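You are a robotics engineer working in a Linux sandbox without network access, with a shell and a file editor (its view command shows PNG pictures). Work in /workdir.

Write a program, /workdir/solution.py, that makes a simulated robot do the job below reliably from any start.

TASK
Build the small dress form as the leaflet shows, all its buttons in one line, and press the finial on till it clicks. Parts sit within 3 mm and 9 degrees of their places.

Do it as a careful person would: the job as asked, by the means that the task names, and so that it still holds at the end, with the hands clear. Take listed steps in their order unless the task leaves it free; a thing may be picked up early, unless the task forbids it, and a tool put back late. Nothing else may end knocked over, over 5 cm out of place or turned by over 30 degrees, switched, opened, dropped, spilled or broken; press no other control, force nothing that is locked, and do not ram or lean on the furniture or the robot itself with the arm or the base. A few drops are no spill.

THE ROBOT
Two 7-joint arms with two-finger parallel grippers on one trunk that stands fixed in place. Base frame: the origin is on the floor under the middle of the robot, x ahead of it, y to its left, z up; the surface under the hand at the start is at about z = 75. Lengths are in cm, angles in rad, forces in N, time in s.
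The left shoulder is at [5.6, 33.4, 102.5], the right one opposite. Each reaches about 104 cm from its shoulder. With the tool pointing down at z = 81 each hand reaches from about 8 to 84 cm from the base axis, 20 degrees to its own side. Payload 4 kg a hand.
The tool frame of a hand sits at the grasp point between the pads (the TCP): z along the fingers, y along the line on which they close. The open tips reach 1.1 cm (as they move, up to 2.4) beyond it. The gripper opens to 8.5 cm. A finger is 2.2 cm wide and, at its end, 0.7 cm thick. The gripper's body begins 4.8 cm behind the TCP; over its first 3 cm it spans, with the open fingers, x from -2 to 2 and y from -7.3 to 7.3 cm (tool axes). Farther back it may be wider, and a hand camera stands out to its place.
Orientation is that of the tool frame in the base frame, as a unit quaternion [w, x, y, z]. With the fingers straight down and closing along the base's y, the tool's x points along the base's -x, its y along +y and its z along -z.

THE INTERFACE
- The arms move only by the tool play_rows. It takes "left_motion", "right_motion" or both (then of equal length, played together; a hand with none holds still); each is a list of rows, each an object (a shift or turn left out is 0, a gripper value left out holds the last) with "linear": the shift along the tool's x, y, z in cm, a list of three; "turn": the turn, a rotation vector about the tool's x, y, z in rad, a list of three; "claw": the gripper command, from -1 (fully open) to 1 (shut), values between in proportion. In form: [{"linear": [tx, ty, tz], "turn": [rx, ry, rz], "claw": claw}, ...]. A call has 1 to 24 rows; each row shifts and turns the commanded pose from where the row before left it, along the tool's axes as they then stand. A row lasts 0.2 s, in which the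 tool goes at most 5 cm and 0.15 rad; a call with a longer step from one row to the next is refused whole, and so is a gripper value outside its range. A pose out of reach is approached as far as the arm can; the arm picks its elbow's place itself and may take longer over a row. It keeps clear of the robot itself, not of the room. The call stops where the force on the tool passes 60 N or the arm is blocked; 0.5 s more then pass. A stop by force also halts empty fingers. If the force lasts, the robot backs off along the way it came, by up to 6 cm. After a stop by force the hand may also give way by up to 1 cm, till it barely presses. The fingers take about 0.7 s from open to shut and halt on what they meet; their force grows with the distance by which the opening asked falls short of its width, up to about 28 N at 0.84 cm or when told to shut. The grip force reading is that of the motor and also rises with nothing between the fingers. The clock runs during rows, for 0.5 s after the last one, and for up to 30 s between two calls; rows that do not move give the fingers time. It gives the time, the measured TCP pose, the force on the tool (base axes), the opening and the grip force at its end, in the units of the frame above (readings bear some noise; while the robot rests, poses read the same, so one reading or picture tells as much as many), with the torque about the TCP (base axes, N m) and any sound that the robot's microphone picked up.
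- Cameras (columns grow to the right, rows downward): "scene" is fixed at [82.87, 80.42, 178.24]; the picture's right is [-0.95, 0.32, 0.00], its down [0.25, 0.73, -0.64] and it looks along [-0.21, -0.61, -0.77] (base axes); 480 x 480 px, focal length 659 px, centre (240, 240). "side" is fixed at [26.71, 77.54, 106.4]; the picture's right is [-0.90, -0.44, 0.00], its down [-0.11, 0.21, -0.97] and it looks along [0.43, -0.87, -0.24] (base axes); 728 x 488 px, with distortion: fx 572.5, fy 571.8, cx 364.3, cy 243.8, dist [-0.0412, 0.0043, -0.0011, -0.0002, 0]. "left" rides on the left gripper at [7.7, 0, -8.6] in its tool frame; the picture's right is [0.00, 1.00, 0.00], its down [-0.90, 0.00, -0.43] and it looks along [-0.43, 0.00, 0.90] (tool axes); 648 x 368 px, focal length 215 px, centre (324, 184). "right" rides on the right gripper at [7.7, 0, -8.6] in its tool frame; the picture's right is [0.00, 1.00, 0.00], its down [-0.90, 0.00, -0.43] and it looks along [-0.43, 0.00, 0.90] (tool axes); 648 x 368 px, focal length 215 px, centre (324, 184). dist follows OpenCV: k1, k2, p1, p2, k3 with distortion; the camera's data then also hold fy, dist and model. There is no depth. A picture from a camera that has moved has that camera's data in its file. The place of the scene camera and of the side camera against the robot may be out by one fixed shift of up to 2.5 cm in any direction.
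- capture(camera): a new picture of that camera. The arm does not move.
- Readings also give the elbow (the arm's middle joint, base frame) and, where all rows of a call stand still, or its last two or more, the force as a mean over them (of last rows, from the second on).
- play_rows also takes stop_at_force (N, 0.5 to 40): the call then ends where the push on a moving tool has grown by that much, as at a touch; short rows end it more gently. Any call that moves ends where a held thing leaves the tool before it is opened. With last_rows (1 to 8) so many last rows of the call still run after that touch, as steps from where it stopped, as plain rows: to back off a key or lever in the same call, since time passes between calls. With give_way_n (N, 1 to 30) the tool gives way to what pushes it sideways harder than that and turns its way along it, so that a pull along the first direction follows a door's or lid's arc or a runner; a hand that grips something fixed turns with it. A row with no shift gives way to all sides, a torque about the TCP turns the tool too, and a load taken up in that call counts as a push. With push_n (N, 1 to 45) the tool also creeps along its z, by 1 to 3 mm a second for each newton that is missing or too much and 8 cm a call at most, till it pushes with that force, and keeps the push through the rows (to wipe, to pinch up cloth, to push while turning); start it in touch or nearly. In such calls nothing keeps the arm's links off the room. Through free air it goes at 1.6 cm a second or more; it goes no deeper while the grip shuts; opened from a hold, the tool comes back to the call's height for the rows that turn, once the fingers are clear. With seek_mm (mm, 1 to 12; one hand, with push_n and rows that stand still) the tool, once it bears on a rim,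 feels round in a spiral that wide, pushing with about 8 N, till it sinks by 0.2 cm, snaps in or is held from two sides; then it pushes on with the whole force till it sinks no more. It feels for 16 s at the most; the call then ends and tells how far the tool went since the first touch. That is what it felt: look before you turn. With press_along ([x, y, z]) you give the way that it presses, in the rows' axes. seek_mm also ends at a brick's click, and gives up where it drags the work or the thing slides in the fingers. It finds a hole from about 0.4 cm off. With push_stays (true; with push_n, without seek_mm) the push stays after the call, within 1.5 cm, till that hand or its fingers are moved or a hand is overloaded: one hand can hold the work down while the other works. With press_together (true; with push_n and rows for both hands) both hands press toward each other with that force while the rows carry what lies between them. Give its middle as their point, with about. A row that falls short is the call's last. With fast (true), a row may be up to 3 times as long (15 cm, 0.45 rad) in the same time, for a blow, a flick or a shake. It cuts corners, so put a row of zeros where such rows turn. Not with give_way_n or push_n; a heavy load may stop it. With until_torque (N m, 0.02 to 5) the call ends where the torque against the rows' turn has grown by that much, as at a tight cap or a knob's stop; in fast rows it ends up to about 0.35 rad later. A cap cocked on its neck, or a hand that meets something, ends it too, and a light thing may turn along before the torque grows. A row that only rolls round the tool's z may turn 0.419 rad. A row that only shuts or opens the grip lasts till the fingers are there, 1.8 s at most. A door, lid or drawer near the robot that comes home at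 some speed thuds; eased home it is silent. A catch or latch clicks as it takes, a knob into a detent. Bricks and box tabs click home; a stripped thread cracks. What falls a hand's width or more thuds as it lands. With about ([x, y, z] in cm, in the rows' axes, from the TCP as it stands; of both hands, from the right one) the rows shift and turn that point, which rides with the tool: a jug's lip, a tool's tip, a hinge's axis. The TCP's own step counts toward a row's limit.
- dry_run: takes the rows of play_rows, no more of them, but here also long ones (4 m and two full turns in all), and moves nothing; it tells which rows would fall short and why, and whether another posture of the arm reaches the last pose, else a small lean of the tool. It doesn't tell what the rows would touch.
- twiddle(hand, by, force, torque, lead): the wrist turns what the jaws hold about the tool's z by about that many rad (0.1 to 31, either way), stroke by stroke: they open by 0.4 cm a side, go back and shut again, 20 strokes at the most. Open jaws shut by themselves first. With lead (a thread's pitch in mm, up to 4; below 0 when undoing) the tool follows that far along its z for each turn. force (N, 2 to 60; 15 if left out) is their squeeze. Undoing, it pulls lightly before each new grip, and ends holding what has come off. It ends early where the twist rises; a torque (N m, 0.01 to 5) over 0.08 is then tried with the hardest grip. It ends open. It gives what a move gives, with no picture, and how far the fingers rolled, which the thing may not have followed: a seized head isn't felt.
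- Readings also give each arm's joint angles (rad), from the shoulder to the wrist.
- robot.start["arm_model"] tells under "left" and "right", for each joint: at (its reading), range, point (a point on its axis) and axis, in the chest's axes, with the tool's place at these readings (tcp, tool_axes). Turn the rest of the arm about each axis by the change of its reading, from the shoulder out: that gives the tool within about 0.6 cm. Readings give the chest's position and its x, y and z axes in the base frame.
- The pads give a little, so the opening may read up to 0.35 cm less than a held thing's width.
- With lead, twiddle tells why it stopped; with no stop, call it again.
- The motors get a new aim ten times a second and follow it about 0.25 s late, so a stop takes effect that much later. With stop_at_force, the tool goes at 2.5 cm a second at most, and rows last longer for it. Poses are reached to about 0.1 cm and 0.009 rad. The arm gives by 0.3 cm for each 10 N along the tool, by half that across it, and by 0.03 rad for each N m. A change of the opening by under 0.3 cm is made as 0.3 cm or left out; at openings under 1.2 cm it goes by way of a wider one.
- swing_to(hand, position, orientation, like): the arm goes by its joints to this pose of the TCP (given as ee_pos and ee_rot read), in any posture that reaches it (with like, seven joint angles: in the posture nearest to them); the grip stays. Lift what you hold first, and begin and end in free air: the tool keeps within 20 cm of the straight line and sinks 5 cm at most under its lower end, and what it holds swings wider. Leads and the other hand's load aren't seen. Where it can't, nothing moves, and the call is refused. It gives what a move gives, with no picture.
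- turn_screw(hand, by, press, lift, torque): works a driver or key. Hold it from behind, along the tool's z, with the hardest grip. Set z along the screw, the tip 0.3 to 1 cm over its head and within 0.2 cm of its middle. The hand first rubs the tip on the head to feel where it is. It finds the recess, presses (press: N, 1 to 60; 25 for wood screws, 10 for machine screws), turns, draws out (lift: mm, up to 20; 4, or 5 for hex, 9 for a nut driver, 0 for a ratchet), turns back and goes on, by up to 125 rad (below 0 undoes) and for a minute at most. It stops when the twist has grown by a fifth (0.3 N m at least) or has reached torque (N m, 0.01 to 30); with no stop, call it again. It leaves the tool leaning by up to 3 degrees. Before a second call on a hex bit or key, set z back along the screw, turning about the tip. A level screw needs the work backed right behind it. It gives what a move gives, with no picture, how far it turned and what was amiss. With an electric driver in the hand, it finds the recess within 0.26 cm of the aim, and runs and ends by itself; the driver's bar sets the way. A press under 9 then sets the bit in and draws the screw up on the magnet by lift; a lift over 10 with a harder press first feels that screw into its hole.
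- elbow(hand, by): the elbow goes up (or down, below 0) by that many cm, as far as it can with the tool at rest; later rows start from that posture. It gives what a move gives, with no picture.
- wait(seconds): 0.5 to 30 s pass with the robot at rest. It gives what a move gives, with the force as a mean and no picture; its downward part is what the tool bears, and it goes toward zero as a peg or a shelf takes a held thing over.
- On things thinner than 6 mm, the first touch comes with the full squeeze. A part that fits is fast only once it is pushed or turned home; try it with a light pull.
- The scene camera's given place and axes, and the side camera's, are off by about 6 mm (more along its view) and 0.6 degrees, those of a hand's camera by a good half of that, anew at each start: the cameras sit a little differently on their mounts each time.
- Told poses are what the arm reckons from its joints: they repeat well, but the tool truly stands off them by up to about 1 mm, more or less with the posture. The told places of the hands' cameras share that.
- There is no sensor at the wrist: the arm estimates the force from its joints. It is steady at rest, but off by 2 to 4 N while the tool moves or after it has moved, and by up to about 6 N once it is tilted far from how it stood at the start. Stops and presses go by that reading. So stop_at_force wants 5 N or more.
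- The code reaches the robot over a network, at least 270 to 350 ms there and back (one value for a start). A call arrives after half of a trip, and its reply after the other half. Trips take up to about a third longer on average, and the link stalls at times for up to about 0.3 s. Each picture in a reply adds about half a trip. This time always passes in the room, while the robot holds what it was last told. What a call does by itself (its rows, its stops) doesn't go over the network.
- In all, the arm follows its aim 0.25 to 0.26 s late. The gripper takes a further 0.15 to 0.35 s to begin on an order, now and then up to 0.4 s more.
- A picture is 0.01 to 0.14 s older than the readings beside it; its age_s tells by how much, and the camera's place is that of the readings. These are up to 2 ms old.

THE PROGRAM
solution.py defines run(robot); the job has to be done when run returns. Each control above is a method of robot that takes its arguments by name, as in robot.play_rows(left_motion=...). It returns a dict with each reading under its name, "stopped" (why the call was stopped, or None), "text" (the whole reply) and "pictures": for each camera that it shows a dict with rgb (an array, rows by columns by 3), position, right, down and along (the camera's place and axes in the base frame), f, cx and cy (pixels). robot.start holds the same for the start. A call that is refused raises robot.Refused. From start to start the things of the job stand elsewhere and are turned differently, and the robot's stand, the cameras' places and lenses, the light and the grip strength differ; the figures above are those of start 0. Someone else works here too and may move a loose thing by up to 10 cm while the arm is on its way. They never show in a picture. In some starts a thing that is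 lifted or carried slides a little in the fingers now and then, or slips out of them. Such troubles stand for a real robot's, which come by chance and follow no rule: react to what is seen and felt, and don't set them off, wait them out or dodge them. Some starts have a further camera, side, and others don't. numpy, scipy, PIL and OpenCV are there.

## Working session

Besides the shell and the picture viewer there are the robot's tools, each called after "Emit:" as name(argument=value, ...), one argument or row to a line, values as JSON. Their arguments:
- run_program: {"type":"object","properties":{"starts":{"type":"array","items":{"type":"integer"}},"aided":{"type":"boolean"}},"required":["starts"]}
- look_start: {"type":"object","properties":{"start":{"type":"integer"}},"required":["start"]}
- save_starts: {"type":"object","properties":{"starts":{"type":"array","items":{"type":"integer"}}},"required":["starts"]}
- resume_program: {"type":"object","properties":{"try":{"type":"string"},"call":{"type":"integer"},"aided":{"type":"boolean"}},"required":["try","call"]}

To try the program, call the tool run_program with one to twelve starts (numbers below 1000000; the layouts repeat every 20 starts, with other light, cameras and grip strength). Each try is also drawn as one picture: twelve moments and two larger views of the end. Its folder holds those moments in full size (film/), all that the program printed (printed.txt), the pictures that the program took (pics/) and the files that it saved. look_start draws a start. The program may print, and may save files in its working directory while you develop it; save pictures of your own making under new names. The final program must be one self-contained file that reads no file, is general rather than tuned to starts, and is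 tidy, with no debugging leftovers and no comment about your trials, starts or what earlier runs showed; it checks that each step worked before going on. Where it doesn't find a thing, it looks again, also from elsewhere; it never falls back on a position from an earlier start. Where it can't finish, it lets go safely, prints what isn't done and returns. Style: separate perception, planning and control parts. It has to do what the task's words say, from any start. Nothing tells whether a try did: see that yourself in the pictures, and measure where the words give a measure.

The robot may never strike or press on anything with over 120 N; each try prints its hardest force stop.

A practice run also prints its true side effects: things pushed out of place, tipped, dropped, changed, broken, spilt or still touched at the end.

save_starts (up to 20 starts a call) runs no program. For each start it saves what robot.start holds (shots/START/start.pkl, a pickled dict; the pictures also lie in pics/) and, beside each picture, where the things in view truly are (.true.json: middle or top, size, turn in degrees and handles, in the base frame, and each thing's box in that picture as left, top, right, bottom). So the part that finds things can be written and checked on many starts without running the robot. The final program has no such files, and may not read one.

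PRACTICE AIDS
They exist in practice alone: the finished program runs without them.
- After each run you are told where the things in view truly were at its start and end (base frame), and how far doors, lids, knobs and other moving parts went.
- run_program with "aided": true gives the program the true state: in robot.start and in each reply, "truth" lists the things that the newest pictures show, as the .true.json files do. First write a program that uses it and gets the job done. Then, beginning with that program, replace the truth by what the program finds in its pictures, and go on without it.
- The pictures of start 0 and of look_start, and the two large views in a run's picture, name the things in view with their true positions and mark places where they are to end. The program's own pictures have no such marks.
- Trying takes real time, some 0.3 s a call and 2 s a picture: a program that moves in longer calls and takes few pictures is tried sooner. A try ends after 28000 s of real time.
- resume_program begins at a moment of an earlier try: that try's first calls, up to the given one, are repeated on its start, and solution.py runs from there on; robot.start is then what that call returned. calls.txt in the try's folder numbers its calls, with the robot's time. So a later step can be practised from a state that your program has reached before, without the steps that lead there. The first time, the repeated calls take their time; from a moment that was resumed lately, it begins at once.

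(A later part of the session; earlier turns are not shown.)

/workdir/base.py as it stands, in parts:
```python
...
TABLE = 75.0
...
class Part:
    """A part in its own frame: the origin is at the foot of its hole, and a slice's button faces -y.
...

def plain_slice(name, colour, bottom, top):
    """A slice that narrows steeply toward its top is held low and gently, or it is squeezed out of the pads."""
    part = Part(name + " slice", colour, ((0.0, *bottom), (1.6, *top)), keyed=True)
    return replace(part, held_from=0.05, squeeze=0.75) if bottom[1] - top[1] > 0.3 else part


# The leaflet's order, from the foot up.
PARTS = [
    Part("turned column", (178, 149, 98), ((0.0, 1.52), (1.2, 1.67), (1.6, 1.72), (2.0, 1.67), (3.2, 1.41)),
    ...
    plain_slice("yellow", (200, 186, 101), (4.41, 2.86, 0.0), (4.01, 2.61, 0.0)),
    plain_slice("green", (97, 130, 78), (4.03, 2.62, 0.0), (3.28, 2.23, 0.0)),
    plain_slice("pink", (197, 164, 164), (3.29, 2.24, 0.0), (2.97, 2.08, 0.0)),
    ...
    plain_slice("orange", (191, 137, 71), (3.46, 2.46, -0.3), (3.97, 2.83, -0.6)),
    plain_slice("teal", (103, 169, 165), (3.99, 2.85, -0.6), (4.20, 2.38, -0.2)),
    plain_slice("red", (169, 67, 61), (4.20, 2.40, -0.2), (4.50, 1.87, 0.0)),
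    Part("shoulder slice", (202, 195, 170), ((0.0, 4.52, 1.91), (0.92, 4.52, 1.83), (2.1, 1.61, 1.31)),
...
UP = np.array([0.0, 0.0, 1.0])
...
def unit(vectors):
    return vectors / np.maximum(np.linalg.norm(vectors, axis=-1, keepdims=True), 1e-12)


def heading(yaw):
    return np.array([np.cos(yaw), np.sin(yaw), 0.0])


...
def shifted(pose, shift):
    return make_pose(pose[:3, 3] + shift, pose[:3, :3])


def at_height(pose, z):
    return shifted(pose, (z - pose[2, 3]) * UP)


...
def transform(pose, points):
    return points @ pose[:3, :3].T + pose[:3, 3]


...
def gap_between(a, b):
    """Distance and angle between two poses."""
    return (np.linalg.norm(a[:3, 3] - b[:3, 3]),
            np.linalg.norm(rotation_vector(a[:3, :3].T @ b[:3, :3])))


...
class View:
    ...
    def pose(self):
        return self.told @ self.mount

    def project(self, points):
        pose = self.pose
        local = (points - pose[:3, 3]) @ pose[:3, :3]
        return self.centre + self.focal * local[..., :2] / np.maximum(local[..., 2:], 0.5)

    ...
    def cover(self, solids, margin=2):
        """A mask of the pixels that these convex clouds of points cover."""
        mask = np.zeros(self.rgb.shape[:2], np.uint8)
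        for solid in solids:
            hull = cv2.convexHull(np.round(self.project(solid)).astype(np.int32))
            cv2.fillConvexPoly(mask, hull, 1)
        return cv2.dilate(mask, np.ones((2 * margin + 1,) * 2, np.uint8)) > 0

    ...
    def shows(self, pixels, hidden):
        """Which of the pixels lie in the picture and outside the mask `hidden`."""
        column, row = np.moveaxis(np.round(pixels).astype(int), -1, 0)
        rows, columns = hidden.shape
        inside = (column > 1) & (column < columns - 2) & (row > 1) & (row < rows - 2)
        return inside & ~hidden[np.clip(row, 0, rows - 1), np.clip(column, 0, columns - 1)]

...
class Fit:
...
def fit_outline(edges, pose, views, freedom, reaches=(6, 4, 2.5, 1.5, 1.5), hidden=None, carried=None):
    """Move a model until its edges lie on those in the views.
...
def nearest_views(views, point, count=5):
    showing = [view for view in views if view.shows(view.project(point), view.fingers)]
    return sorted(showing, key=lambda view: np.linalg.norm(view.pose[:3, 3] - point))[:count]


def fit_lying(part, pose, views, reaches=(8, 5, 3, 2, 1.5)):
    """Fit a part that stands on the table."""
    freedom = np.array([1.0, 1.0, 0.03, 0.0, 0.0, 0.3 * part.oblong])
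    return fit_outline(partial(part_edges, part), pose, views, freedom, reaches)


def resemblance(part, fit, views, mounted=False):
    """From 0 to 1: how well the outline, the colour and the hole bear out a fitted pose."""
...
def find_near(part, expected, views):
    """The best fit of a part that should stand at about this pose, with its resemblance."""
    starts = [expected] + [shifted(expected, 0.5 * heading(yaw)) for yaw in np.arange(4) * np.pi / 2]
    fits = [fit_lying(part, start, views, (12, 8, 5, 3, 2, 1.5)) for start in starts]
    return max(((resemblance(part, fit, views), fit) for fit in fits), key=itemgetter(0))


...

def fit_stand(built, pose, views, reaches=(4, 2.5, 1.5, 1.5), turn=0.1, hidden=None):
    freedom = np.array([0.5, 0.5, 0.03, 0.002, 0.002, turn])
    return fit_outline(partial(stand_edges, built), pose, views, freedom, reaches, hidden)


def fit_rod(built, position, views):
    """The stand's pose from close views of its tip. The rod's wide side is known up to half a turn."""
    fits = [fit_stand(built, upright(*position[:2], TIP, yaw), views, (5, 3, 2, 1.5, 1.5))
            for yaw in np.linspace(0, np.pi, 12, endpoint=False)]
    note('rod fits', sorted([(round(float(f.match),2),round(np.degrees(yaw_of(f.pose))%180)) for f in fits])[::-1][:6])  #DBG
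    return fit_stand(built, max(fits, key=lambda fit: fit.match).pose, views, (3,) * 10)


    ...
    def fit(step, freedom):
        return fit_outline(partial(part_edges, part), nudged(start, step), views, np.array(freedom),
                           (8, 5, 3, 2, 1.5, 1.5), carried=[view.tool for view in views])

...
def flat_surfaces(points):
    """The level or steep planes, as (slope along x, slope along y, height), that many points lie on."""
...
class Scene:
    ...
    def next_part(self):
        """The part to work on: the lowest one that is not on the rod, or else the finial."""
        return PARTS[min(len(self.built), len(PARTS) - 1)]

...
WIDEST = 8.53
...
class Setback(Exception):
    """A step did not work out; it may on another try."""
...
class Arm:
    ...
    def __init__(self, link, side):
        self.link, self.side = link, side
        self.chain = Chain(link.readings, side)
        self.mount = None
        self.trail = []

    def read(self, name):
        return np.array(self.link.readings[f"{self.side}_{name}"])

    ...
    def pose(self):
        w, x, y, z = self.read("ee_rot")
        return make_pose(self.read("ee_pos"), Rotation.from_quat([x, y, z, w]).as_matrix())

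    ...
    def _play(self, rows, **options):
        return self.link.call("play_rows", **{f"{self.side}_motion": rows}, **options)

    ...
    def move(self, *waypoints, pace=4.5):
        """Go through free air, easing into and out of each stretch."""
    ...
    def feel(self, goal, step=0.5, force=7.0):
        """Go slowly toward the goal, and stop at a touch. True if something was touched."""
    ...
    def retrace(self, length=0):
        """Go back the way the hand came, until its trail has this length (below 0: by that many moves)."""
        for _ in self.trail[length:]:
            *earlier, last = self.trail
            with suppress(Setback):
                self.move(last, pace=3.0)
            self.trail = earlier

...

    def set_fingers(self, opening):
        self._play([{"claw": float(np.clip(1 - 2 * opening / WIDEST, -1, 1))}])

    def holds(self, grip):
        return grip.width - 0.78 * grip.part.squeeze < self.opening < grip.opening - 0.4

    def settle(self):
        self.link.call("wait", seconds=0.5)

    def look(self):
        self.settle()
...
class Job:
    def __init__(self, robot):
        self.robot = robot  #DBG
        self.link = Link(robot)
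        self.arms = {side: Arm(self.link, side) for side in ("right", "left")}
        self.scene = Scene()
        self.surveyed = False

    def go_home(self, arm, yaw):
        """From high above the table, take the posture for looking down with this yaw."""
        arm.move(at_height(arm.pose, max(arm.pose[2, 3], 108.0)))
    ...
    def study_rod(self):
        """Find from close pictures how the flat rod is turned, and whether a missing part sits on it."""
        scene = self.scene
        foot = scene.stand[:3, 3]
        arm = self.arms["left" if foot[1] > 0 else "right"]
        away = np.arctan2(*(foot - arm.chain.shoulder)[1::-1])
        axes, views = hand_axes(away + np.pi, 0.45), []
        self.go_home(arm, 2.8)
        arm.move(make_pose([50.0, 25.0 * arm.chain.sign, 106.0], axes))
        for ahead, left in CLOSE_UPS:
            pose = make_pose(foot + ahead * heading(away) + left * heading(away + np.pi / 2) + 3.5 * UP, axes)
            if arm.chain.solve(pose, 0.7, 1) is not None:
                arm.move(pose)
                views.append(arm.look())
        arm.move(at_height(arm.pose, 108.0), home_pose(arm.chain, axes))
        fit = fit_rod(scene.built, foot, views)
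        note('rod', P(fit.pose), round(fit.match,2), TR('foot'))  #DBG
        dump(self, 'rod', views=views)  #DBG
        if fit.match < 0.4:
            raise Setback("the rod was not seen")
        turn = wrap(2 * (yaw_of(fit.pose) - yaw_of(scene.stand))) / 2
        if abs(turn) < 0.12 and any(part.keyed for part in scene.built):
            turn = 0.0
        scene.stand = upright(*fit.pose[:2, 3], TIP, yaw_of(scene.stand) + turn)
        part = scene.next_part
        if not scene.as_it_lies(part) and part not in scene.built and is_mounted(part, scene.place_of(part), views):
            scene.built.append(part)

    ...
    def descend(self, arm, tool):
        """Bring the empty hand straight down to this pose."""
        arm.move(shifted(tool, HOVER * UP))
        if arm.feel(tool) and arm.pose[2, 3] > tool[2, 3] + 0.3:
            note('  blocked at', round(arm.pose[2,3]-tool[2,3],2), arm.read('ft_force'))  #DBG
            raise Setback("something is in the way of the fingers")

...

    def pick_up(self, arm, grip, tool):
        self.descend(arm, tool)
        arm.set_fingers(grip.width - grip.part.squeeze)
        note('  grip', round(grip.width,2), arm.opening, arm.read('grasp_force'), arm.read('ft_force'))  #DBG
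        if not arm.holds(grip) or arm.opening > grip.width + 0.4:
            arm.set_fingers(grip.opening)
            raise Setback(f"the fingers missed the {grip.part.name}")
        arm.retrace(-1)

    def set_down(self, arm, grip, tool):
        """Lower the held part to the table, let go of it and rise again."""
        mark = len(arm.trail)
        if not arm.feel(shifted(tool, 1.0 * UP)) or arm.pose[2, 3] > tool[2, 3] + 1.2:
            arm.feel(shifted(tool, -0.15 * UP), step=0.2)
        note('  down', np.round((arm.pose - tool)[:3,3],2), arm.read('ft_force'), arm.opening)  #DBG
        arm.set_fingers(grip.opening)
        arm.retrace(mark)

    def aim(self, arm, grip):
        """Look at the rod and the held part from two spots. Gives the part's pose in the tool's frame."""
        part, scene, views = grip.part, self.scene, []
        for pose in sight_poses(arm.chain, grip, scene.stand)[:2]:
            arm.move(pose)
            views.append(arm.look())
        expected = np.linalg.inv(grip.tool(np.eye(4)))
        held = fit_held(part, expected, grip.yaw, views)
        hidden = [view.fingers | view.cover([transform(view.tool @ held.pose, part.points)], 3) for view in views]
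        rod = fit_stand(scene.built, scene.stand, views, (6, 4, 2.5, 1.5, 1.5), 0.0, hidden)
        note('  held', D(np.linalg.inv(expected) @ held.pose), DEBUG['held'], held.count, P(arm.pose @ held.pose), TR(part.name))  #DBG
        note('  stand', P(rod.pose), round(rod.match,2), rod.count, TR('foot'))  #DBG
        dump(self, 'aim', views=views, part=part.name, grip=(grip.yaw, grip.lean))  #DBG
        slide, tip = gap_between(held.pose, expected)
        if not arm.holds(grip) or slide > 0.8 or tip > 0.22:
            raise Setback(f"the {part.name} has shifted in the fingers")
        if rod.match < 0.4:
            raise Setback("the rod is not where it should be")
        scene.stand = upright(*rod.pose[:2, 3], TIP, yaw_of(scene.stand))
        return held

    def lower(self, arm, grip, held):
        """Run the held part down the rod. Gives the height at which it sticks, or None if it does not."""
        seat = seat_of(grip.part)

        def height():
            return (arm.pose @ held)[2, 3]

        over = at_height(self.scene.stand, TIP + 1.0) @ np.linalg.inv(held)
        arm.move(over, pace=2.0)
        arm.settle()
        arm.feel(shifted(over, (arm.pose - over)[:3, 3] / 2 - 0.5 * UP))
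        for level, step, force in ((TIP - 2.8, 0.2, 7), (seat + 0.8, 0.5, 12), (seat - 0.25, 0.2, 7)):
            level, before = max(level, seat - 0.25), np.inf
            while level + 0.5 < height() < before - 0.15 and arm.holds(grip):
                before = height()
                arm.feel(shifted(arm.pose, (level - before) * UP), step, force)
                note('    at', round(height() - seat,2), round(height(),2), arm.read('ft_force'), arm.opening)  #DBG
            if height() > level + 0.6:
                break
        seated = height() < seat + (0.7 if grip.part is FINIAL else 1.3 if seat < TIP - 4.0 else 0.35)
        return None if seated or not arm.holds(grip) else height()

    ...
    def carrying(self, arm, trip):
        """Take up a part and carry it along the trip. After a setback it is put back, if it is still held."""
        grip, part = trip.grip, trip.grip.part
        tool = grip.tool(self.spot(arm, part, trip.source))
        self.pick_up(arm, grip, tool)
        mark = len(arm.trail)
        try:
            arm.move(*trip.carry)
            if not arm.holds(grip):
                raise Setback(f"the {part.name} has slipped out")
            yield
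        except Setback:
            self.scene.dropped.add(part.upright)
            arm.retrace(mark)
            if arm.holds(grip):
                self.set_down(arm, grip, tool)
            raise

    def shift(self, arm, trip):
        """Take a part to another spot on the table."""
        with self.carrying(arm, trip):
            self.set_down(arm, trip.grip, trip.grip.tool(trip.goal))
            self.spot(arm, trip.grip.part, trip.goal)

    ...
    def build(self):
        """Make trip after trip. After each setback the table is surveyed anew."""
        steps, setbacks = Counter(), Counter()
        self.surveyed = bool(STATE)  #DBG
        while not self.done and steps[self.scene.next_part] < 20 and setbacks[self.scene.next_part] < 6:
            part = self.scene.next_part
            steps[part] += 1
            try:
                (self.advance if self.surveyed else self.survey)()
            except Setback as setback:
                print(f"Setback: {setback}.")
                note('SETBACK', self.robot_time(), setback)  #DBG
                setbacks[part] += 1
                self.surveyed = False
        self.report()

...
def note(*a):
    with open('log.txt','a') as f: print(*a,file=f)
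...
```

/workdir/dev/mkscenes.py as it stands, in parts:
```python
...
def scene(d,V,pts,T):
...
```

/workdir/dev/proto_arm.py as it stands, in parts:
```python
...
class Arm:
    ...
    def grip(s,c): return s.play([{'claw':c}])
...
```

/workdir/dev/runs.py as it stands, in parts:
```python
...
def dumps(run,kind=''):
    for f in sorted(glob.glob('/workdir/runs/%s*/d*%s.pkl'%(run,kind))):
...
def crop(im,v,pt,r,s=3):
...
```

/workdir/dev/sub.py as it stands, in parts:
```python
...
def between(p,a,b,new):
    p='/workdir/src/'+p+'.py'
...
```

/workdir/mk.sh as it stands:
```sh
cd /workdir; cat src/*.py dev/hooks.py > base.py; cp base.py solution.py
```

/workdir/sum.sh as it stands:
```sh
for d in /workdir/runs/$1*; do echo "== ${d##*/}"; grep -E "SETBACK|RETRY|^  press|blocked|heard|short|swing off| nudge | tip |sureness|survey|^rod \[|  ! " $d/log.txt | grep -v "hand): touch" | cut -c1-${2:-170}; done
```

View /workdir/v.png

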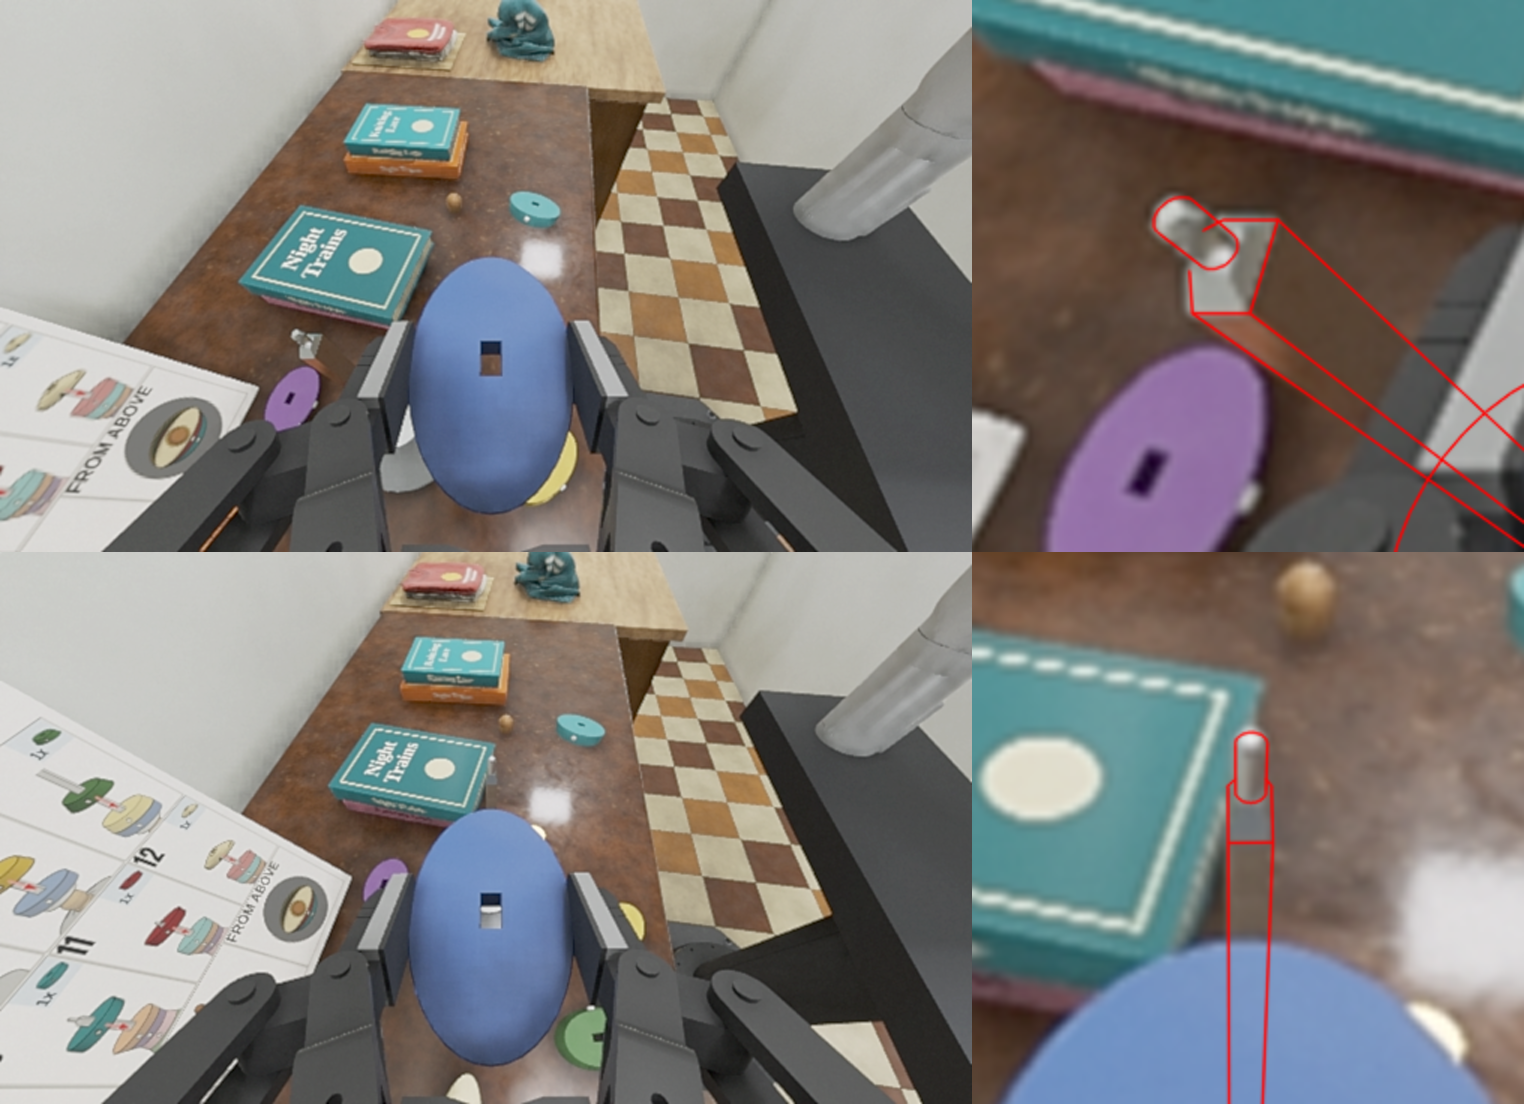

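```bash
cd /workdir && cat dev/x_red3.py; cut -c1-230 runs/026_start19/log.txt | head -60
```

```text
def run(robot):
    robot = Spy(robot); job = restore(Job(robot)); sc = job.scene
    for name, variants in VAR:
      part = BY[name]
      chains = {s: a.chain for s, a in job.arms.items()}; postures = {s: a.read("joint angles") for s, a in job.arms.items()}
      trip = plan_trip(sc, part, chains, postures); arm = job.arms[trip.side]; g = trip.grip
      note('X', name, trip.task, trip.side, g.lean, g.yaw)
      arm.swing(trip.posture); arm.set_fingers(g.opening); arm.move(*trip.inward)
      def true():
        arm.look(); return TRUE[name]
      for squeeze, lean, *more in variants:
        out=[]; roll=more[0] if more else 0
        try:
            t=true(); yaw=np.radians(t['yaw']); pose=upright(*t['centre'][:2],TABLE,yaw)@make_pose([0,0.2 if name[0]=='r' else .6,0]); sc.lying[part]=pose
            g = Grip(part, round(trip.grip.yaw/np.pi)*np.pi, lean)
            arm.move(shifted(g.tool(pose), HOVER*UP))
            tool = g.tool(job.spot(arm, part, pose))
            job.descend(arm, tool)
            arm.set_fingers(g.width - squeeze); arm.settle(); out += [arm.opening, 'F%.0f'%arm.read('grasp_force')]
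            def rec(tag):
                t=true(); out.append('| %s %.2f F%.0f dz%.1f t%s'%(tag,arm.opening,arm.read('grasp_force'),t['centre'][2]-75.8-(arm.pose-tool)[2,3],t['tilt'])); return t['centre'][2]-75.8-(arm.pose-tool)[2,3]
            for h in (0.6,1.2,2.0):
                arm.move(shifted(tool, h*UP),pace=.3)
                if rec('up')<-1.0: break
            else:
                up=shifted(tool, 2*UP); arm.move(make_pose(up[:3,3], rotation(0.5*UP)@up[:3,:3])); arm.move(up); rec('rot')
            arm.feel(tool, step=0.2); arm.set_fingers(g.opening); arm.move(shifted(tool, HOVER*UP))
            note('X', squeeze, lean, *out)
        except Setback as e:
            note('X', squeeze, lean, *out, str(e)[22:70]); arm.feel(tool, step=0.2); arm.set_fingers(g.opening); arm.move(shifted(arm.pose, HOVER*UP))
      arm.move(*trip.inward[::-1][1:]); arm.move(home_pose(arm.chain, arm.pose[:3,:3]))
VAR=[('red slice',[(.5,0),(.7,0),(.9,0),(1.6,0),(.5,1.03),(.7,1.03),(.9,1.03),(1.6,1.03)]),('teal slice',[(1.0,0),(1.2,0),(1.6,0),(1.0,1.03),(1.2,1.03),(1.6,1.03)])]
X red slice mount left 1.03 3.141592653589793
    short left 0.5 0.011 [-1.2   1.11 -0.82  2.22  1.76 -0.31 -0.13]
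  spot red slice moved [0.13 0.  ] score 0.77 0.89 [50.23 30.50 75.00 y-52.0 t0.0] T[50.2, 30.4, 75.8] y-52.0 t0
    ! 1171.5 {} stopped in row 11 (left hand): touch's line, as far along as t
X 0.5 0 4.59 F17 | up 4.45 F18 dz-0.2 t5 | up 4.45 F19 dz-0.2 t5 | up 4.45 F18 dz-0.1 t5 | rot 4.45 F18 dz-0.2 t5
  spot red slice moved [0.16 0.  ] score 0.73 0.92 [50.00 30.42 74.99 y-52.0 t0.0] T[50.0, 30.3, 75.8] y-52.0 t0
    ! 1209.5 {} stopped in row 10 (left hand): touch's line, as far along as t
X 0.7 0 4.51 F18 | up 4.40 F17 dz-0.2 t5 | up 4.40 F17 dz-0.2 t5 | up 4.40 F18 dz-0.2 t5 | rot 4.40 F17 dz-0.3 t5
  spot red slice moved [0.11 0.  ] score 0.72 0.89 [49.75 30.20 74.99 y-51.8 t0.0] T[49.7, 30.1, 75.8] y-52.0 t0
    ! 1247.0 {} stopped in row 12 (left hand): touch's line, as far along as t
X 0.9 0 4.56 F22 | up 4.40 F18 dz-0.3 t5 | up 4.40 F18 dz-0.3 t5 | up 4.40 F18 dz-0.2 t5 | rot 4.40 F18 dz-0.2 t5
  spot red slice moved [0.19 0.  ] score 0.77 0.89 [49.50 29.93 74.99 y-51.8 t0.0] T[49.5, 29.9, 75.8] y-52.0 t0
    ! 1272.0 {} stopped in row 4 (left hand): touch's line, as far along as th
X 1.6 0 4.48 F37 | up 4.37 F37 dz-0.3 t4 | up 3.95 F31 dz-1.0 t5
  spot red slice moved [0.06 0.  ] score 0.83 0.92 [49.30 29.82 74.99 y-51.8 t0.0] T[49.2, 29.7, 75.8] y-52.0 t0
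    ! 1295.7 {} stopped in row 1 (left hand): the held thing left the tool; the commanded pose is now the measured one
    short left 0.69 0.008 [-0.82  1.04 -0.27  2.24  1.48 -0.79  0.16]
X 0.5 1.03 4.59 F18 | up 4.37 F1 dz-0.5 t0 t: stopped in row 1 (left hand): the held thing 
    ! 1297.4 {} stopped in row 4 (left hand): touch's line, as far along as th
  spot red slice moved [0.09 0.01] score 0.85 0.92 [49.17 29.73 74.99 y-52.3 t0.0] T[49.1, 29.6, 75.8] y-52.0 t0
    short left 0.08 0.125 [-1.02  1.25 -0.67  2.53  0.52 -0.86  0.99]
X 0.7 1.03 4.59 F18 | up 4.45 F17 dz-0.4 t6 | up 4.40 F17 dz-0.3 t6 | up 4.40 F16 dz-0.4 t6 t: out of reach
    ! 1330.4 {} stopped in row 10 (left hand): touch's line, as far along as t
  spot red slice moved [0.09 0.  ] score 0.88 0.95 [49.06 29.34 74.99 y-50.1 t0.0] T[48.9, 29.3, 75.8] y-50.0 t0
    short left 0.04 0.178 [-1.08  1.31 -0.77  2.53  0.39 -0.81  1.15]
X 0.9 1.03 4.56 F21 | up 4.45 F17 dz-0.3 t4 | up 4.40 F18 dz-0.3 t6 | up 4.40 F18 dz-0.3 t6 t: out of reach
    ! 1362.8 {} stopped in row 11 (left hand): touch's line, as far along as t
  spot red slice moved [0.04 0.01] score 0.86 0.93 [49.02 29.20 74.99 y-48.7 t0.0] T[48.9, 29.1, 75.8] y-49.0 t0
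    ! 1391.7 {} stopped in row 7 (left hand): touch's line, as far along as th
X 1.6 1.03 4.51 F37 | up 4.37 F37 dz-0.5 t4 | up 4.12 F29 dz-0.8 t5 | up 4.03 F26 dz-1.0 t7
X teal slice shift right 0.0 0.0
  spot teal slice moved [0.08 0.01] score 0.65 0.87 [52.96 -27.27 75.02 y157.2 t0.0] T[53.1, -26.7, 75.8] y158.0 t0
    ! 1444.8 {} stopped in row 8 (right hand): touch's line, as far along as t
X 1.0 0 5.4 F22 | up 5.24 F18 dz-0.3 t5 | up 5.12 F18 dz-0.5 t10 | up 5.12 F17 dz-0.5 t9 | rot 5.12 F17 dz-0.6 t9
  spot teal slice moved [0.06 0.  ] score 0.69 0.93 [52.98 -26.91 75.01 y156.9 t0.0] T[53.2, -26.3, 75.8] y157.0 t0
    ! 1482.0 {} stopped in row 9 (right hand): touch's line, as far along as t
X 1.2 0 5.4 F35 | up 5.29 F31 dz-0.2 t5 | up 5.12 F20 dz-0.6 t9 | up 5.12 F19 dz-0.5 t9 | rot 5.07 F19 dz-0.6 t9
  spot teal slice moved [0.1  0.01] score 0.71 0.93 [53.17 -26.66 75.01 y156.6 t0.0] T[53.3, -26.1, 75.8] y157.0 t0
    ! 1518.0 {} stopped in row 8 (right hand): touch's line, as far along as t
X 1.6 0 5.4 F36 | up 5.29 F37 dz-0.3 t5 | up 5.07 F31 dz-0.6 t10 | up 5.04 F30 dz-0.7 t11 | rot 5.04 F30 dz-0.7 t10
  spot teal slice moved [0.12 0.  ] score 0.73 0.9 [53.49 -26.05 75.00 y158.2 t0.0] T[53.6, -25.5, 75.8] y158.0 t0
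    short right 0.07 0.179 [-0.21  1.39 -0.87  2.53  2.69  1.89 -2.54]
X 1.0 1.03 5.43 F22 | up 5.32 F21 dz-0.3 t4 | up 5.15 F17 dz-0.6 t10 | up 5.15 F17 dz-0.5 t9 rt: out of reach
    ! 1554.5 {} stopped in row 9 (right hand): touch's line, as far along as t
  spot teal slice moved [0.08 0.  ] score 0.72 0.89 [53.82 -25.59 75.00 y164.3 t0.0] T[53.9, -25.0, 75.8] y164.0 t0
    short right 0.1 0.229 [-0.45  1.8  -1.28  2.53  2.91  2.05 -1.85]
X 1.2 1.03 5.4 F32 | up 5.32 F30 dz-0.2 t4 | up 5.15 F21 dz-0.5 t10 | up 5.15 F21 dz-0.5 t10 rt: out of reach
    ! 1588.1 {} stopped in row 9 (right hand): touch's line, as far along as t
  spot teal slice moved [0.07 0.01] score 0.71 0.87 [54.14 -24.97 75.01 y168.5 t0.0] T[54.2, -24.4, 75.8] y168.0 t0
    short right 0.06 0.278 [-0.3   1.45 -0.94  2.53  2.79  1.85 -2.34]
X 1.6 1.03 5.4 F37 | up 5.32 F36 dz-0.3 t5 | up 5.07 F31 dz-0.6 t10 | up 5.07 F29 dz-0.6 t10 rt: out of reach
    ! 1618.9 {} stopped in row 7 (right hand): touch's line, as far along as t
```

```bash
cd /workdir && python - <<'E'
from dev.sub import *
between('10_shapes','def plain_slice','# The leaflet','''def plain_slice(name, colour, bottom, top, **hold):
    return Part(name + " slice", colour, ((0.0, *bottom), (1.6, *top)), keyed=True, **hold)


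''')
sub('10_shapes',"# The leaflet's order, from the foot up.\n","# The leaflet's order, from the foot up. Slices that narrow steeply toward their top are held low and gently,\n# or they are squeezed out of the pads.\n")
sub('10_shapes',"(3.28, 2.23, 0.0)),","(3.28, 2.23, 0.0), held_from=0.05, squeeze=1.0),")
sub('10_shapes',"(4.20, 2.38, -0.2)),","(4.20, 2.38, -0.2), held_from=0.05, squeeze=1.25),")
sub('10_shapes',"(4.50, 1.87, 0.0)),","(4.50, 1.87, 0.0), held_from=0.05, squeeze=0.85),")
# multi-start
sub('20_geometry','def at_height(','''def around(pose, distance):
    """The pose and four more at this distance from it on its level."""
    return [pose] + [shifted(pose, distance * heading(yaw)) for yaw in np.arange(4) * np.pi / 2]


def at_height(''')
between('33_find','    starts = [expected] + [shifted','    return max(((resemblance(part, fit, views), fit)','''    fits = [fit_lying(part, start, views, (12, 8, 5, 3, 2, 1.5)) for start in around(expected, 0.5)]
''')
between('33_find','def fit_stand(','def fit_rod','''def fit_stand(built, pose, views, reaches, turn=0.1, hidden=None):
    freedom = np.array([0.5, 0.5, 0.03, 0.002, 0.002, turn])
    return fit_outline(partial(stand_edges, built), pose, views, freedom, reaches, hidden)


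def refit_rod(built, expected, views, part, held):
    """The stand's place, which is nearly known, from views in which a held part hides some of it."""
    hidden = [view.fingers | view.cover([transform(view.tool @ held, part.points)], 3) for view in views]
    fits = [fit_stand(built, start, views, (6, 4, 2.5, 1.5, 1.5), 0.0, hidden) for start in around(expected, 0.3)]
    return max(fits, key=lambda fit: fit.match - 0.2 * gap_between(fit.pose, expected)[0])


''')
between('60_job','        hidden = [view.fingers | view.cover',"        note('  held'",'''        rod = refit_rod(scene.built, scene.stand, views, part, held.pose)
''')
sub('60_job','''        if abs(turn) < 0.12 and any(part.keyed for part in scene.built):
''','''        if any(part.keyed for part in scene.built) and (abs(turn) < 0.12 or not scene.next_part.keyed):
''')
# holding
sub('50_arm','''        self.trail = []

    def read''','''        self.trail = []
        self.asked_opening = WIDEST

    def read''')
between('50_arm','    def set_fingers','    def settle','''    def set_fingers(self, opening):
        self.asked_opening = opening
        self._play([{"claw": float(np.clip(1 - 2 * opening / WIDEST, -1, 1))}])

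    @property
    def holding(self):
        """Whether something keeps the fingers from the opening that they were asked for."""
        return self.opening > self.asked_opening + 0.17

''')
between('60_job','    def pick_up(','    def set_down','''    def pick_up(self, arm, grip, tool):
        """Take a part and lift it. After each setback with it the squeeze is a little different."""
        self.descend(arm, tool)
        arm.set_fingers(grip.width - grip.part.squeeze * (1.0, 0.87, 1.2)[self.setbacks[grip.part] % 3])
        note('  grip', round(grip.width,2), arm.opening, arm.read('grasp_force'), arm.read('ft_force'))  #DBG
        if not arm.holding or arm.opening > grip.width + 0.4:
            arm.set_fingers(grip.opening)
            raise Setback(f"the fingers missed the {grip.part.name}")
        arm.retrace(-1)

''')
sub('60_job','''    def aim(self''','''    def put_back(self, arm, grip, tool):
        """Return a part to where it was taken. Fingers that seem empty open low down, in case it hangs in them."""
        if arm.holding:
            self.set_down(arm, grip, tool)
        elif arm.asked_opening < grip.opening:
            arm.feel(shifted(tool, (grip.part.height + 0.5) * UP))
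            arm.set_fingers(grip.opening)

    def aim(self''')
sub('60_job','if not arm.holds(grip) or slide > 0.8 or tip > 0.22:','if not arm.holding or slide > 0.9 or tip > 0.28:')
sub('60_job','before - 0.15 and arm.holds(grip):','before - 0.15 and arm.holding:')
sub('60_job','seated or not arm.holds(grip) else','seated or not arm.holding else')
between('60_job','''        try:
            arm.move(*trip.carry)''','    def shift(','''        try:
            if arm.holding:
                arm.move(*trip.carry)
            if not arm.holding:
                raise Setback(f"the {part.name} has slipped out")
            yield
        except Setback:
            self.scene.dropped.add(part.upright)
            arm.retrace(mark)
            self.put_back(arm, grip, tool)
            raise

''')
sub('60_job','After a setback it is put back, if it is still held.','After a setback it is put back.')
sub('60_job','''        self.surveyed = False

    def go_home''','''        self.surveyed = False
        self.setbacks = Counter()

    def go_home''')
sub('60_job','steps, setbacks = Counter(), Counter()','steps = Counter()')
sub('60_job','and setbacks[self.scene.next_part] < 6','and self.setbacks[self.scene.next_part] < 7')
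sub('60_job','                setbacks[part] += 1','                self.setbacks[part] += 1')
E
grep -n "holds(" src/*.py; sh mk.sh; python -c "import base"; grep -n "teal slice" runs/025_start16/log.txt | head -3;  grep -n "teal slice" runs/025_start19/log.txt | head -3
```

```text
111:1211.9 call 524 d 51 teal slice shift right lean -0.25 yaw 3.4 to [56.50 -19.50 75.00 y-74.7 t0.0]
112:  spot teal slice moved [0.18 0.04] score 0.76 0.91 [71.26 -35.11 75.00 y47.7 t0.0] T[71.6, -35.6, 75.8] y47.0 t0
116:SETBACK 1262.4 the teal slice has slipped out
107:1125.9 call 492 d 52 teal slice shift right lean 0.0 yaw 0.0 to [53.50 -25.50 75.00 y-82.4 t0.0]
108:  spot teal slice moved [0.07 0.01] score 0.63 0.95 [53.00 -27.26 75.03 y157.2 t0.0] T[53.1, -26.7, 75.8] y158.0 t0
111:SETBACK 1170.4 the teal slice has slipped out
```

Emit:
run_program(
  starts=[16,19,13,18],
  aided=true,
)

```text
start 16: the program ran to its end; ended at 1568 s after 693 calls; force stops 0; side effects: none; picture: runs/027_start16/film.png
truly, at the start (base frame, cm): dress form foot middle [60.6, 3.8, 87.2], turned -77.0 degrees; turned column middle [45.7, -8.3, 76.6], turned -111.0 degrees; hip disc middle [48.5, -1.7, 75.4], turned -93.0 degrees; blue slice middle [63.4, 29.9, 75.8], turned 131.0 degrees; yellow slice middle [57.1, -44.5, 75.8], turned -160.0 degrees; green slice middle [54.4, -16.9, 75.8], turned -156.0 degrees; pink slice middle [75.6, 33.1, 75.8], turned -60.0 degrees; purple slice middle [74.6, -3.4, 75.8], turned 126.0 degrees; orange slice middle [66.4, 18.0, 75.8], turned -107.0 degrees; teal slice middle [71.6, -35.6, 75.8], turned 47.0 degrees; red slice middle [51.0, 33.3, 75.8], turned -98.0 degrees; cream shoulder slice middle [51.8, 20.5, 76.0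], turned -136.0 degrees; neck piece middle [74.8, 20.5, 75.7], turned -161.0 degrees; neck ring middle [62.2, -7.6, 75.4], turned -125.0 degrees; top finial middle [54.3, -26.9, 76.3], turned -75.0 degrees; book middle [77.3, -20.7, 78.9], turned -96.0 degrees
truly, at the end (base frame, cm): dress form foot middle [60.6, 3.8, 87.2], turned -76.0 degrees; turned column middle [60.7, 3.8, 78.6], turned -108.0 degrees; hip disc middle [60.7, 3.7, 80.6], turned -92.0 degrees; blue slice middle [60.7, 3.8, 81.9], turned -75.0 degrees; yellow slice middle [60.7, 3.8, 83.5], turned -75.0 degrees; green slice middle [60.6, 3.8, 85.1], turned -75.0 degrees; pink slice middle [60.6, 3.8, 86.7], turned -75.0 degrees; purple slice middle [60.4, 3.7, 88.2], turned -75.0 degrees; orange slice middle [60.1, 3.7, 89.8], turned -75.0 degrees; teal slice middle [60.1, 3.7, 91.4], turned -76.0 degrees; red slice middle [60.4, 3.7, 93.0], turned -75.0 degrees; cream shoulder slice middle [60.7, 3.8, 94.9], turned -75.0 degrees; neck piece middle [60.7, 3.8, 96.6], turned -161.0 degrees; neck ring middle [60.8, 3.8, 97.8], turned -128.0 degrees; top finial middle [60.6, 3.8, 99.8], turned -75.0 degrees
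Setback: the teal slice has slipped out.
Done: the form is built and the finial has clicked.

start 19: the program ran to its end; ended at 1591 s after 695 calls; force stops 0; side effects: none; picture: runs/027_start19/film.png
truly, at the start (base frame, cm): dress form foot middle [64.3, 6.8, 87.2], turned -83.0 degrees; turned column middle [50.5, -15.7, 76.6], turned 119.0 degrees; hip disc middle [61.0, -12.5, 75.4], turned 66.0 degrees; blue slice middle [60.0, 40.0, 75.8], turned -90.0 degrees; yellow slice middle [50.0, 8.2, 75.8], turned -130.0 degrees; green slice middle [52.4, 18.5, 75.8], turned 12.0 degrees; pink slice middle [72.6, 31.7, 75.8], turned 150.0 degrees; purple slice middle [77.1, 6.2, 75.8], turned -93.0 degrees; orange slice middle [76.6, 17.3, 75.8], turned 68.0 degrees; teal slice middle [53.1, -26.7, 75.8], turned 158.0 degrees; red slice middle [50.2, 30.4, 75.8], turned -52.0 degrees; cream shoulder slice middle [64.5, 27.5, 76.0], turned 84.0 degrees; neck piece middle [67.6, 44.3, 75.7], turned 80.0 degrees; neck ring middle [59.7, -3.8, 75.4], turned -110.0 degrees; top finial middle [65.9, -26.2, 76.3], turned -156.0 degrees
truly, at the end (base frame, cm): dress form foot middle [64.4, 6.8, 87.2], turned -83.0 degrees; turned column middle [64.3, 6.7, 78.6], turned 118.0 degrees; hip disc middle [64.4, 6.9, 80.6], turned 66.0 degrees; blue slice middle [64.3, 6.8, 81.9], turned -82.0 degrees; yellow slice middle [64.4, 6.8, 83.5], turned -82.0 degrees; green slice middle [64.4, 6.7, 85.1], turned -83.0 degrees; pink slice middle [64.4, 6.7, 86.7], turned -82.0 degrees; purple slice middle [64.1, 6.7, 88.2], turned -82.0 degrees; orange slice middle [63.8, 6.7, 89.8], turned -82.0 degrees; teal slice middle [63.8, 6.7,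 91.4], turned -82.0 degrees; red slice middle [64.1, 6.8, 93.0], turned -83.0 degrees; cream shoulder slice middle [64.4, 6.7, 94.9], turned -83.0 degrees; neck piece middle [64.4, 6.7, 96.6], turned 81.0 degrees; neck ring middle [64.4, 6.9, 97.8], turned -110.0 degrees; top finial middle [64.4, 6.8, 99.8], turned -127.0 degrees
Setback: the purple slice is not where it should be.
Done: the form is built and the finial has clicked.

start 13: the program ran to its end; ended at 2171 s after 943 calls; force stops 0; side effects: none; picture: runs/027_start13/film.png
truly, at the start (base frame, cm): dress form foot middle [64.1, -3.3, 87.2], turned 167.0 degrees; turned column middle [48.6, -39.0, 76.6], turned -40.0 degrees; hip disc middle [51.7, -3.6, 75.4], turned -120.0 degrees; blue slice middle [57.7, 30.0, 75.8], turned 144.0 degrees; yellow slice middle [40.8, -27.7, 75.8], turned 148.0 degrees; green slice middle [44.2, 6.5, 75.8], turned -91.0 degrees; pink slice middle [70.2, 28.1, 75.8], turned -18.0 degrees; purple slice middle [48.1, -13.9, 75.8], turned -110.0 degrees; orange slice middle [61.0, 14.7, 75.8], turned 68.0 degrees; teal slice middle [57.4, -19.5, 75.8], turned -98.0 degrees; red slice middle [45.2, 24.0, 75.8], turned -108.0 degrees; cream shoulder slice middle [70.6, 15.1, 76.0], turned 75.0 degrees; neck piece middle [67.7, -14.9, 75.7], turned -179.0 degrees; neck ring middle [67.1, -40.1, 75.4], turned -83.0 degrees; top finial middle [72.0, -37.4, 76.3], turned -131.0 degrees; book middle [72.3, -25.7, 78.9], turned -96.0 degrees
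truly, at the end (base frame, cm): dress form foot middle [64.1, -3.2, 87.2], turned 167.0 degrees; turned column middle [64.2, -3.2, 78.6], turned -40.0 degrees; hip disc middle [64.1, -3.2, 80.6], turned -118.0 degrees; blue slice middle [64.1, -3.3, 81.9], turned -15.0 degrees; yellow slice middle [64.1, -3.2, 83.5], turned -15.0 degrees; green slice middle [64.1, -3.3, 85.1], turned -15.0 degrees; pink slice middle [64.1, -3.2, 86.7], turned -15.0 degrees; purple slice middle [64.0, -3.5, 88.2], turned -15.0 degrees; orange slice middle [63.9, -3.8, 89.8], turned -16.0 degrees; teal slice middle [64.0, -3.8, 91.4], turned -15.0 degrees; red slice middle [64.1, -3.4, 93.0], turned -15.0 degrees; cream shoulder slice middle [64.1, -3.2, 94.9], turned -15.0 degrees; neck piece middle [64.1, -3.3, 96.6], turned -121.0 degrees; neck ring middle [64.1, -3.3, 97.8], turned -83.0 degrees; top finial middle [64.1, -3.2, 99.8], turned 172.0 degrees
Setback: the right arm fell short: stopped in row 10 (right hand): the held thing left the tool; the commanded pose is now the measured one.
Done: the form is built and the finial has clicked.

start 18: the program ran to its end; ended at 1659 s after 743 calls; force stops 0; side effects: none; picture: runs/027_start18/film.png
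truly, at the start (base frame, cm): dress form foot middle [65.3, -0.5, 87.2], turned 72.0 degrees; turned column middle [51.8, 3.7, 76.6], turned -144.0 degrees; hip disc middle [79.3, -10.5, 75.4], turned -50.0 degrees; blue slice middle [61.5, 26.4, 75.8], turned -76.0 degrees; yellow slice middle [53.6, -30.3, 75.8], turned -95.0 degrees; green slice middle [54.8, 14.6, 75.8], turned -53.0 degrees; pink slice middle [75.2, 28.4, 75.8], turned -127.0 degrees; purple slice middle [61.2, -18.0, 75.8], turned -77.0 degrees; orange slice middle [77.3, 17.1, 75.8], turned 88.0 degrees; teal slice middle [63.4, -29.5, 75.8], turned -95.0 degrees; red slice middle [52.8, -7.4, 75.8], turned 82.0 degrees; cream shoulder slice middle [66.7, 14.0, 76.0], turned 178.0 degrees; neck piece middle [68.9, -20.4, 75.7], turned 93.0 degrees; neck ring middle [71.7, -43.7, 75.4], turned 95.0 degrees; top finial middle [57.6, -43.8, 76.3], turned -167.0 degrees
truly, at the end (base frame, cm): dress form foot middle [65.3, -0.5, 87.2], turned 72.0 degrees; turned column middle [65.4, -0.5, 78.6], turned -144.0 degrees; hip disc middle [65.3, -0.5, 80.6], turned -49.0 degrees; blue slice middle [65.3, -0.5, 81.9], turned 72.0 degrees; yellow slice middle [65.3, -0.5, 83.5], turned 72.0 degrees; green slice middle [65.4, -0.5, 85.1], turned 72.0 degrees; pink slice middle [65.3, -0.4, 86.7], turned 73.0 degrees; purple slice middle [65.6, -0.5, 88.2], turned 72.0 degrees; orange slice middle [65.8, -0.7, 89.8], turned 73.0 degrees; teal slice middle [65.9, -0.6, 91.4], turned 72.0 degrees; red slice middle [65.5, -0.5, 93.0], turned 72.0 degrees; cream shoulder slice middle [65.3, -0.5, 94.9], turned 72.0 degrees; neck piece middle [65.3, -0.5, 96.6], turned 64.0 degrees; neck ring middle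 [65.3, -0.4, 97.8], turned 38.0 degrees; top finial middle [65.3, -0.5, 99.8], turned -167.0 degrees
Done: the form is built and the finial has clicked.
```

```bash
cd /workdir && sh sum.sh 027 180; cat > t.py <<'E'
from dev.runs import *
ims=[]
for run in ['027_start13','027_start18','027_start16']:
    d=next(dumps(run,'survey')); foot=np.array(d['truth']['dress form foot']['centre'])*[1,1,0]+[0,0,76]
    row=[]
    for v in nearest_views(d['views'],foot,5):
        row.append(crop(up(gam(v.rgb[...,::-1]),3),v,foot,150))
    ims.append(np.hstack(row))
cv2.imwrite('v.png',np.vstack(ims))
# leaflet: rectify from all views
d=next(dumps('027_start19','survey')); pts=np.vstack(d['points'])
pl=[p for p,f in flat_surfaces(pts[(pts[:,2]>78.5)&(pts[:,2]<105)]) if p[0]>.5][0]
V=[v for k in('survey','rod','aim','mounted') for x in dumps('027_start19',k) for v in x['views']]
ys=np.arange(45,-15,-.04); s=np.arange(34,0,-.04); n=np.hypot(1,pl[0])
Y,S=np.meshgrid(ys,s); Z=TABLE+S*pl[0]/n; X=(Z-pl[2]-pl[1]*Y)/pl[0]; Pw=np.dstack([X,Y,Z]).astype(np.float32)
best=np.zeros(Y.shape); out=np.zeros(Y.shape+(3,),np.uint8); nrm=unit(np.array([-pl[0],-pl[1],1]))
for v in V[:17]:
    px=v.project(Pw); r=v.pose[:3,3]-Pw; w=v.shows(px,v.fingers)*(unit(r)@nrm)/np.linalg.norm(r,axis=2)**2*((Pw-v.pose[:3,3])@v.pose[:3,2]>1)
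    m=w>best; out[m]=cv2.remap(v.rgb[...,::-1].copy(),px.astype(np.float32),None,cv2.INTER_CUBIC)[m]; best=np.maximum(best,w)
cv2.imwrite('v2.png',out)
E
python t.py
```

```text
== 027_start13
  sureness shoulder slice 2.6
survey 92.4 missing [] fallen []
rod [64.19 -3.21 99.56 y165.1 t0.0] 0.82 T[64.1, -3.3, 87.2] y167.0 t0
    ! 501.7 {} stopped in row 10 (right hand): the held thing left the tool; the commanded pose is now the measured one
    short right 5.69 0.637 [-0.28  0.72 -0.86  1.96  0.76  0.81  0.79]
SETBACK 518.1 the right arm fell short: stopped in row 10 (right hand): the held thing left the tool; the commanded pose is now the measured one
survey 605.8 missing [] fallen []
rod [64.19 -3.22 99.55 y164.4 t0.1] 0.79 T[64.1, -3.3, 87.2] y167.0 t0
1254.7 call 548 d 60 teal slice nudge right lean 0.0 yaw 2.88 to [60.05 -14.86 75.02 y-97.6 t0.0]
survey 1506.9 missing [] fallen []
rod [64.19 -3.21 99.55 y-14.7 t0.1] 0.69 T[64.1, -3.2, 87.2] y167.0 t0
    short right 0.55 0.006 [ 0.47  0.7  -0.91  1.63  1.59  1.51 -2.07]
    ! 2162.3 {'heard': 'snap'} 
  press 15 [0.07 0.02 0.06] [-1.4  1.2 14.8] True
== 027_start16
survey 95.4 missing [] fallen []
rod [60.46 3.83 99.58 y105.1 t0.0] 0.87 T[60.6, 3.8, 87.2] y-77.0 t0
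    ! 898.4 {} stopped in row 5 (right hand): the held thing left the tool; the commanded pose is now the measured one
    short right 0.68 0.011 [-0.11  1.26 -0.72  0.61  0.86  1.59  0.81]
SETBACK 915.1 the teal slice has slipped out
survey 1020.4 missing [] fallen []
rod [60.50 3.85 99.55 y104.6 t0.0] 0.7 T[60.6, 3.8, 87.2] y-76.0 t0
    short right 0.47 0.012 [-0.27  1.19 -0.75  0.77  0.7   1.38  1.05]
    short left 0.55 0.011 [ 0.34  1.07 -0.46  1.65  0.64 -0.42  0.07]
    ! 1559.0 {'heard': 'snap'} 
  press 15 [-0.02  0.06  0.09] [-2.6 -0.7 14.8] True
== 027_start18
survey 94.5 missing [] fallen []
rod [65.16 -0.44 99.59 y71.9 t0.1] 0.88 T[65.3, -0.5, 87.2] y72.0 t0
  RETRY
    ! 1650.5 {'heard': 'snap'} 
  press 15 [-0.01 -0.01  0.01] [ 0.7 -7.8 14.8] True
== 027_start19
survey 106.3 missing [] fallen []
rod [64.28 6.71 99.50 y97.9 t0.1] 0.87 T[64.3, 6.8, 87.2] y-83.0 t0
    short right 0.53 0.01 [-0.13  1.24 -1.    2.25 -0.55 -1.48  0.86]
SETBACK 753.2 the purple slice is not where it should be
survey 849.1 missing [] fallen []
rod [64.27 6.68 99.51 y97.6 t0.1] 0.8 T[64.3, 6.8, 87.2] y-83.0 t0
    short left 0.48 0.005 [ 0.39  1.09 -0.43  1.53  1.33 -0.42 -0.47]
    ! 1582.4 {'heard': 'snap'} 
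  press 15 [0.05 0.03 0.03] [ 0.1 -2.4 15.2] True
```

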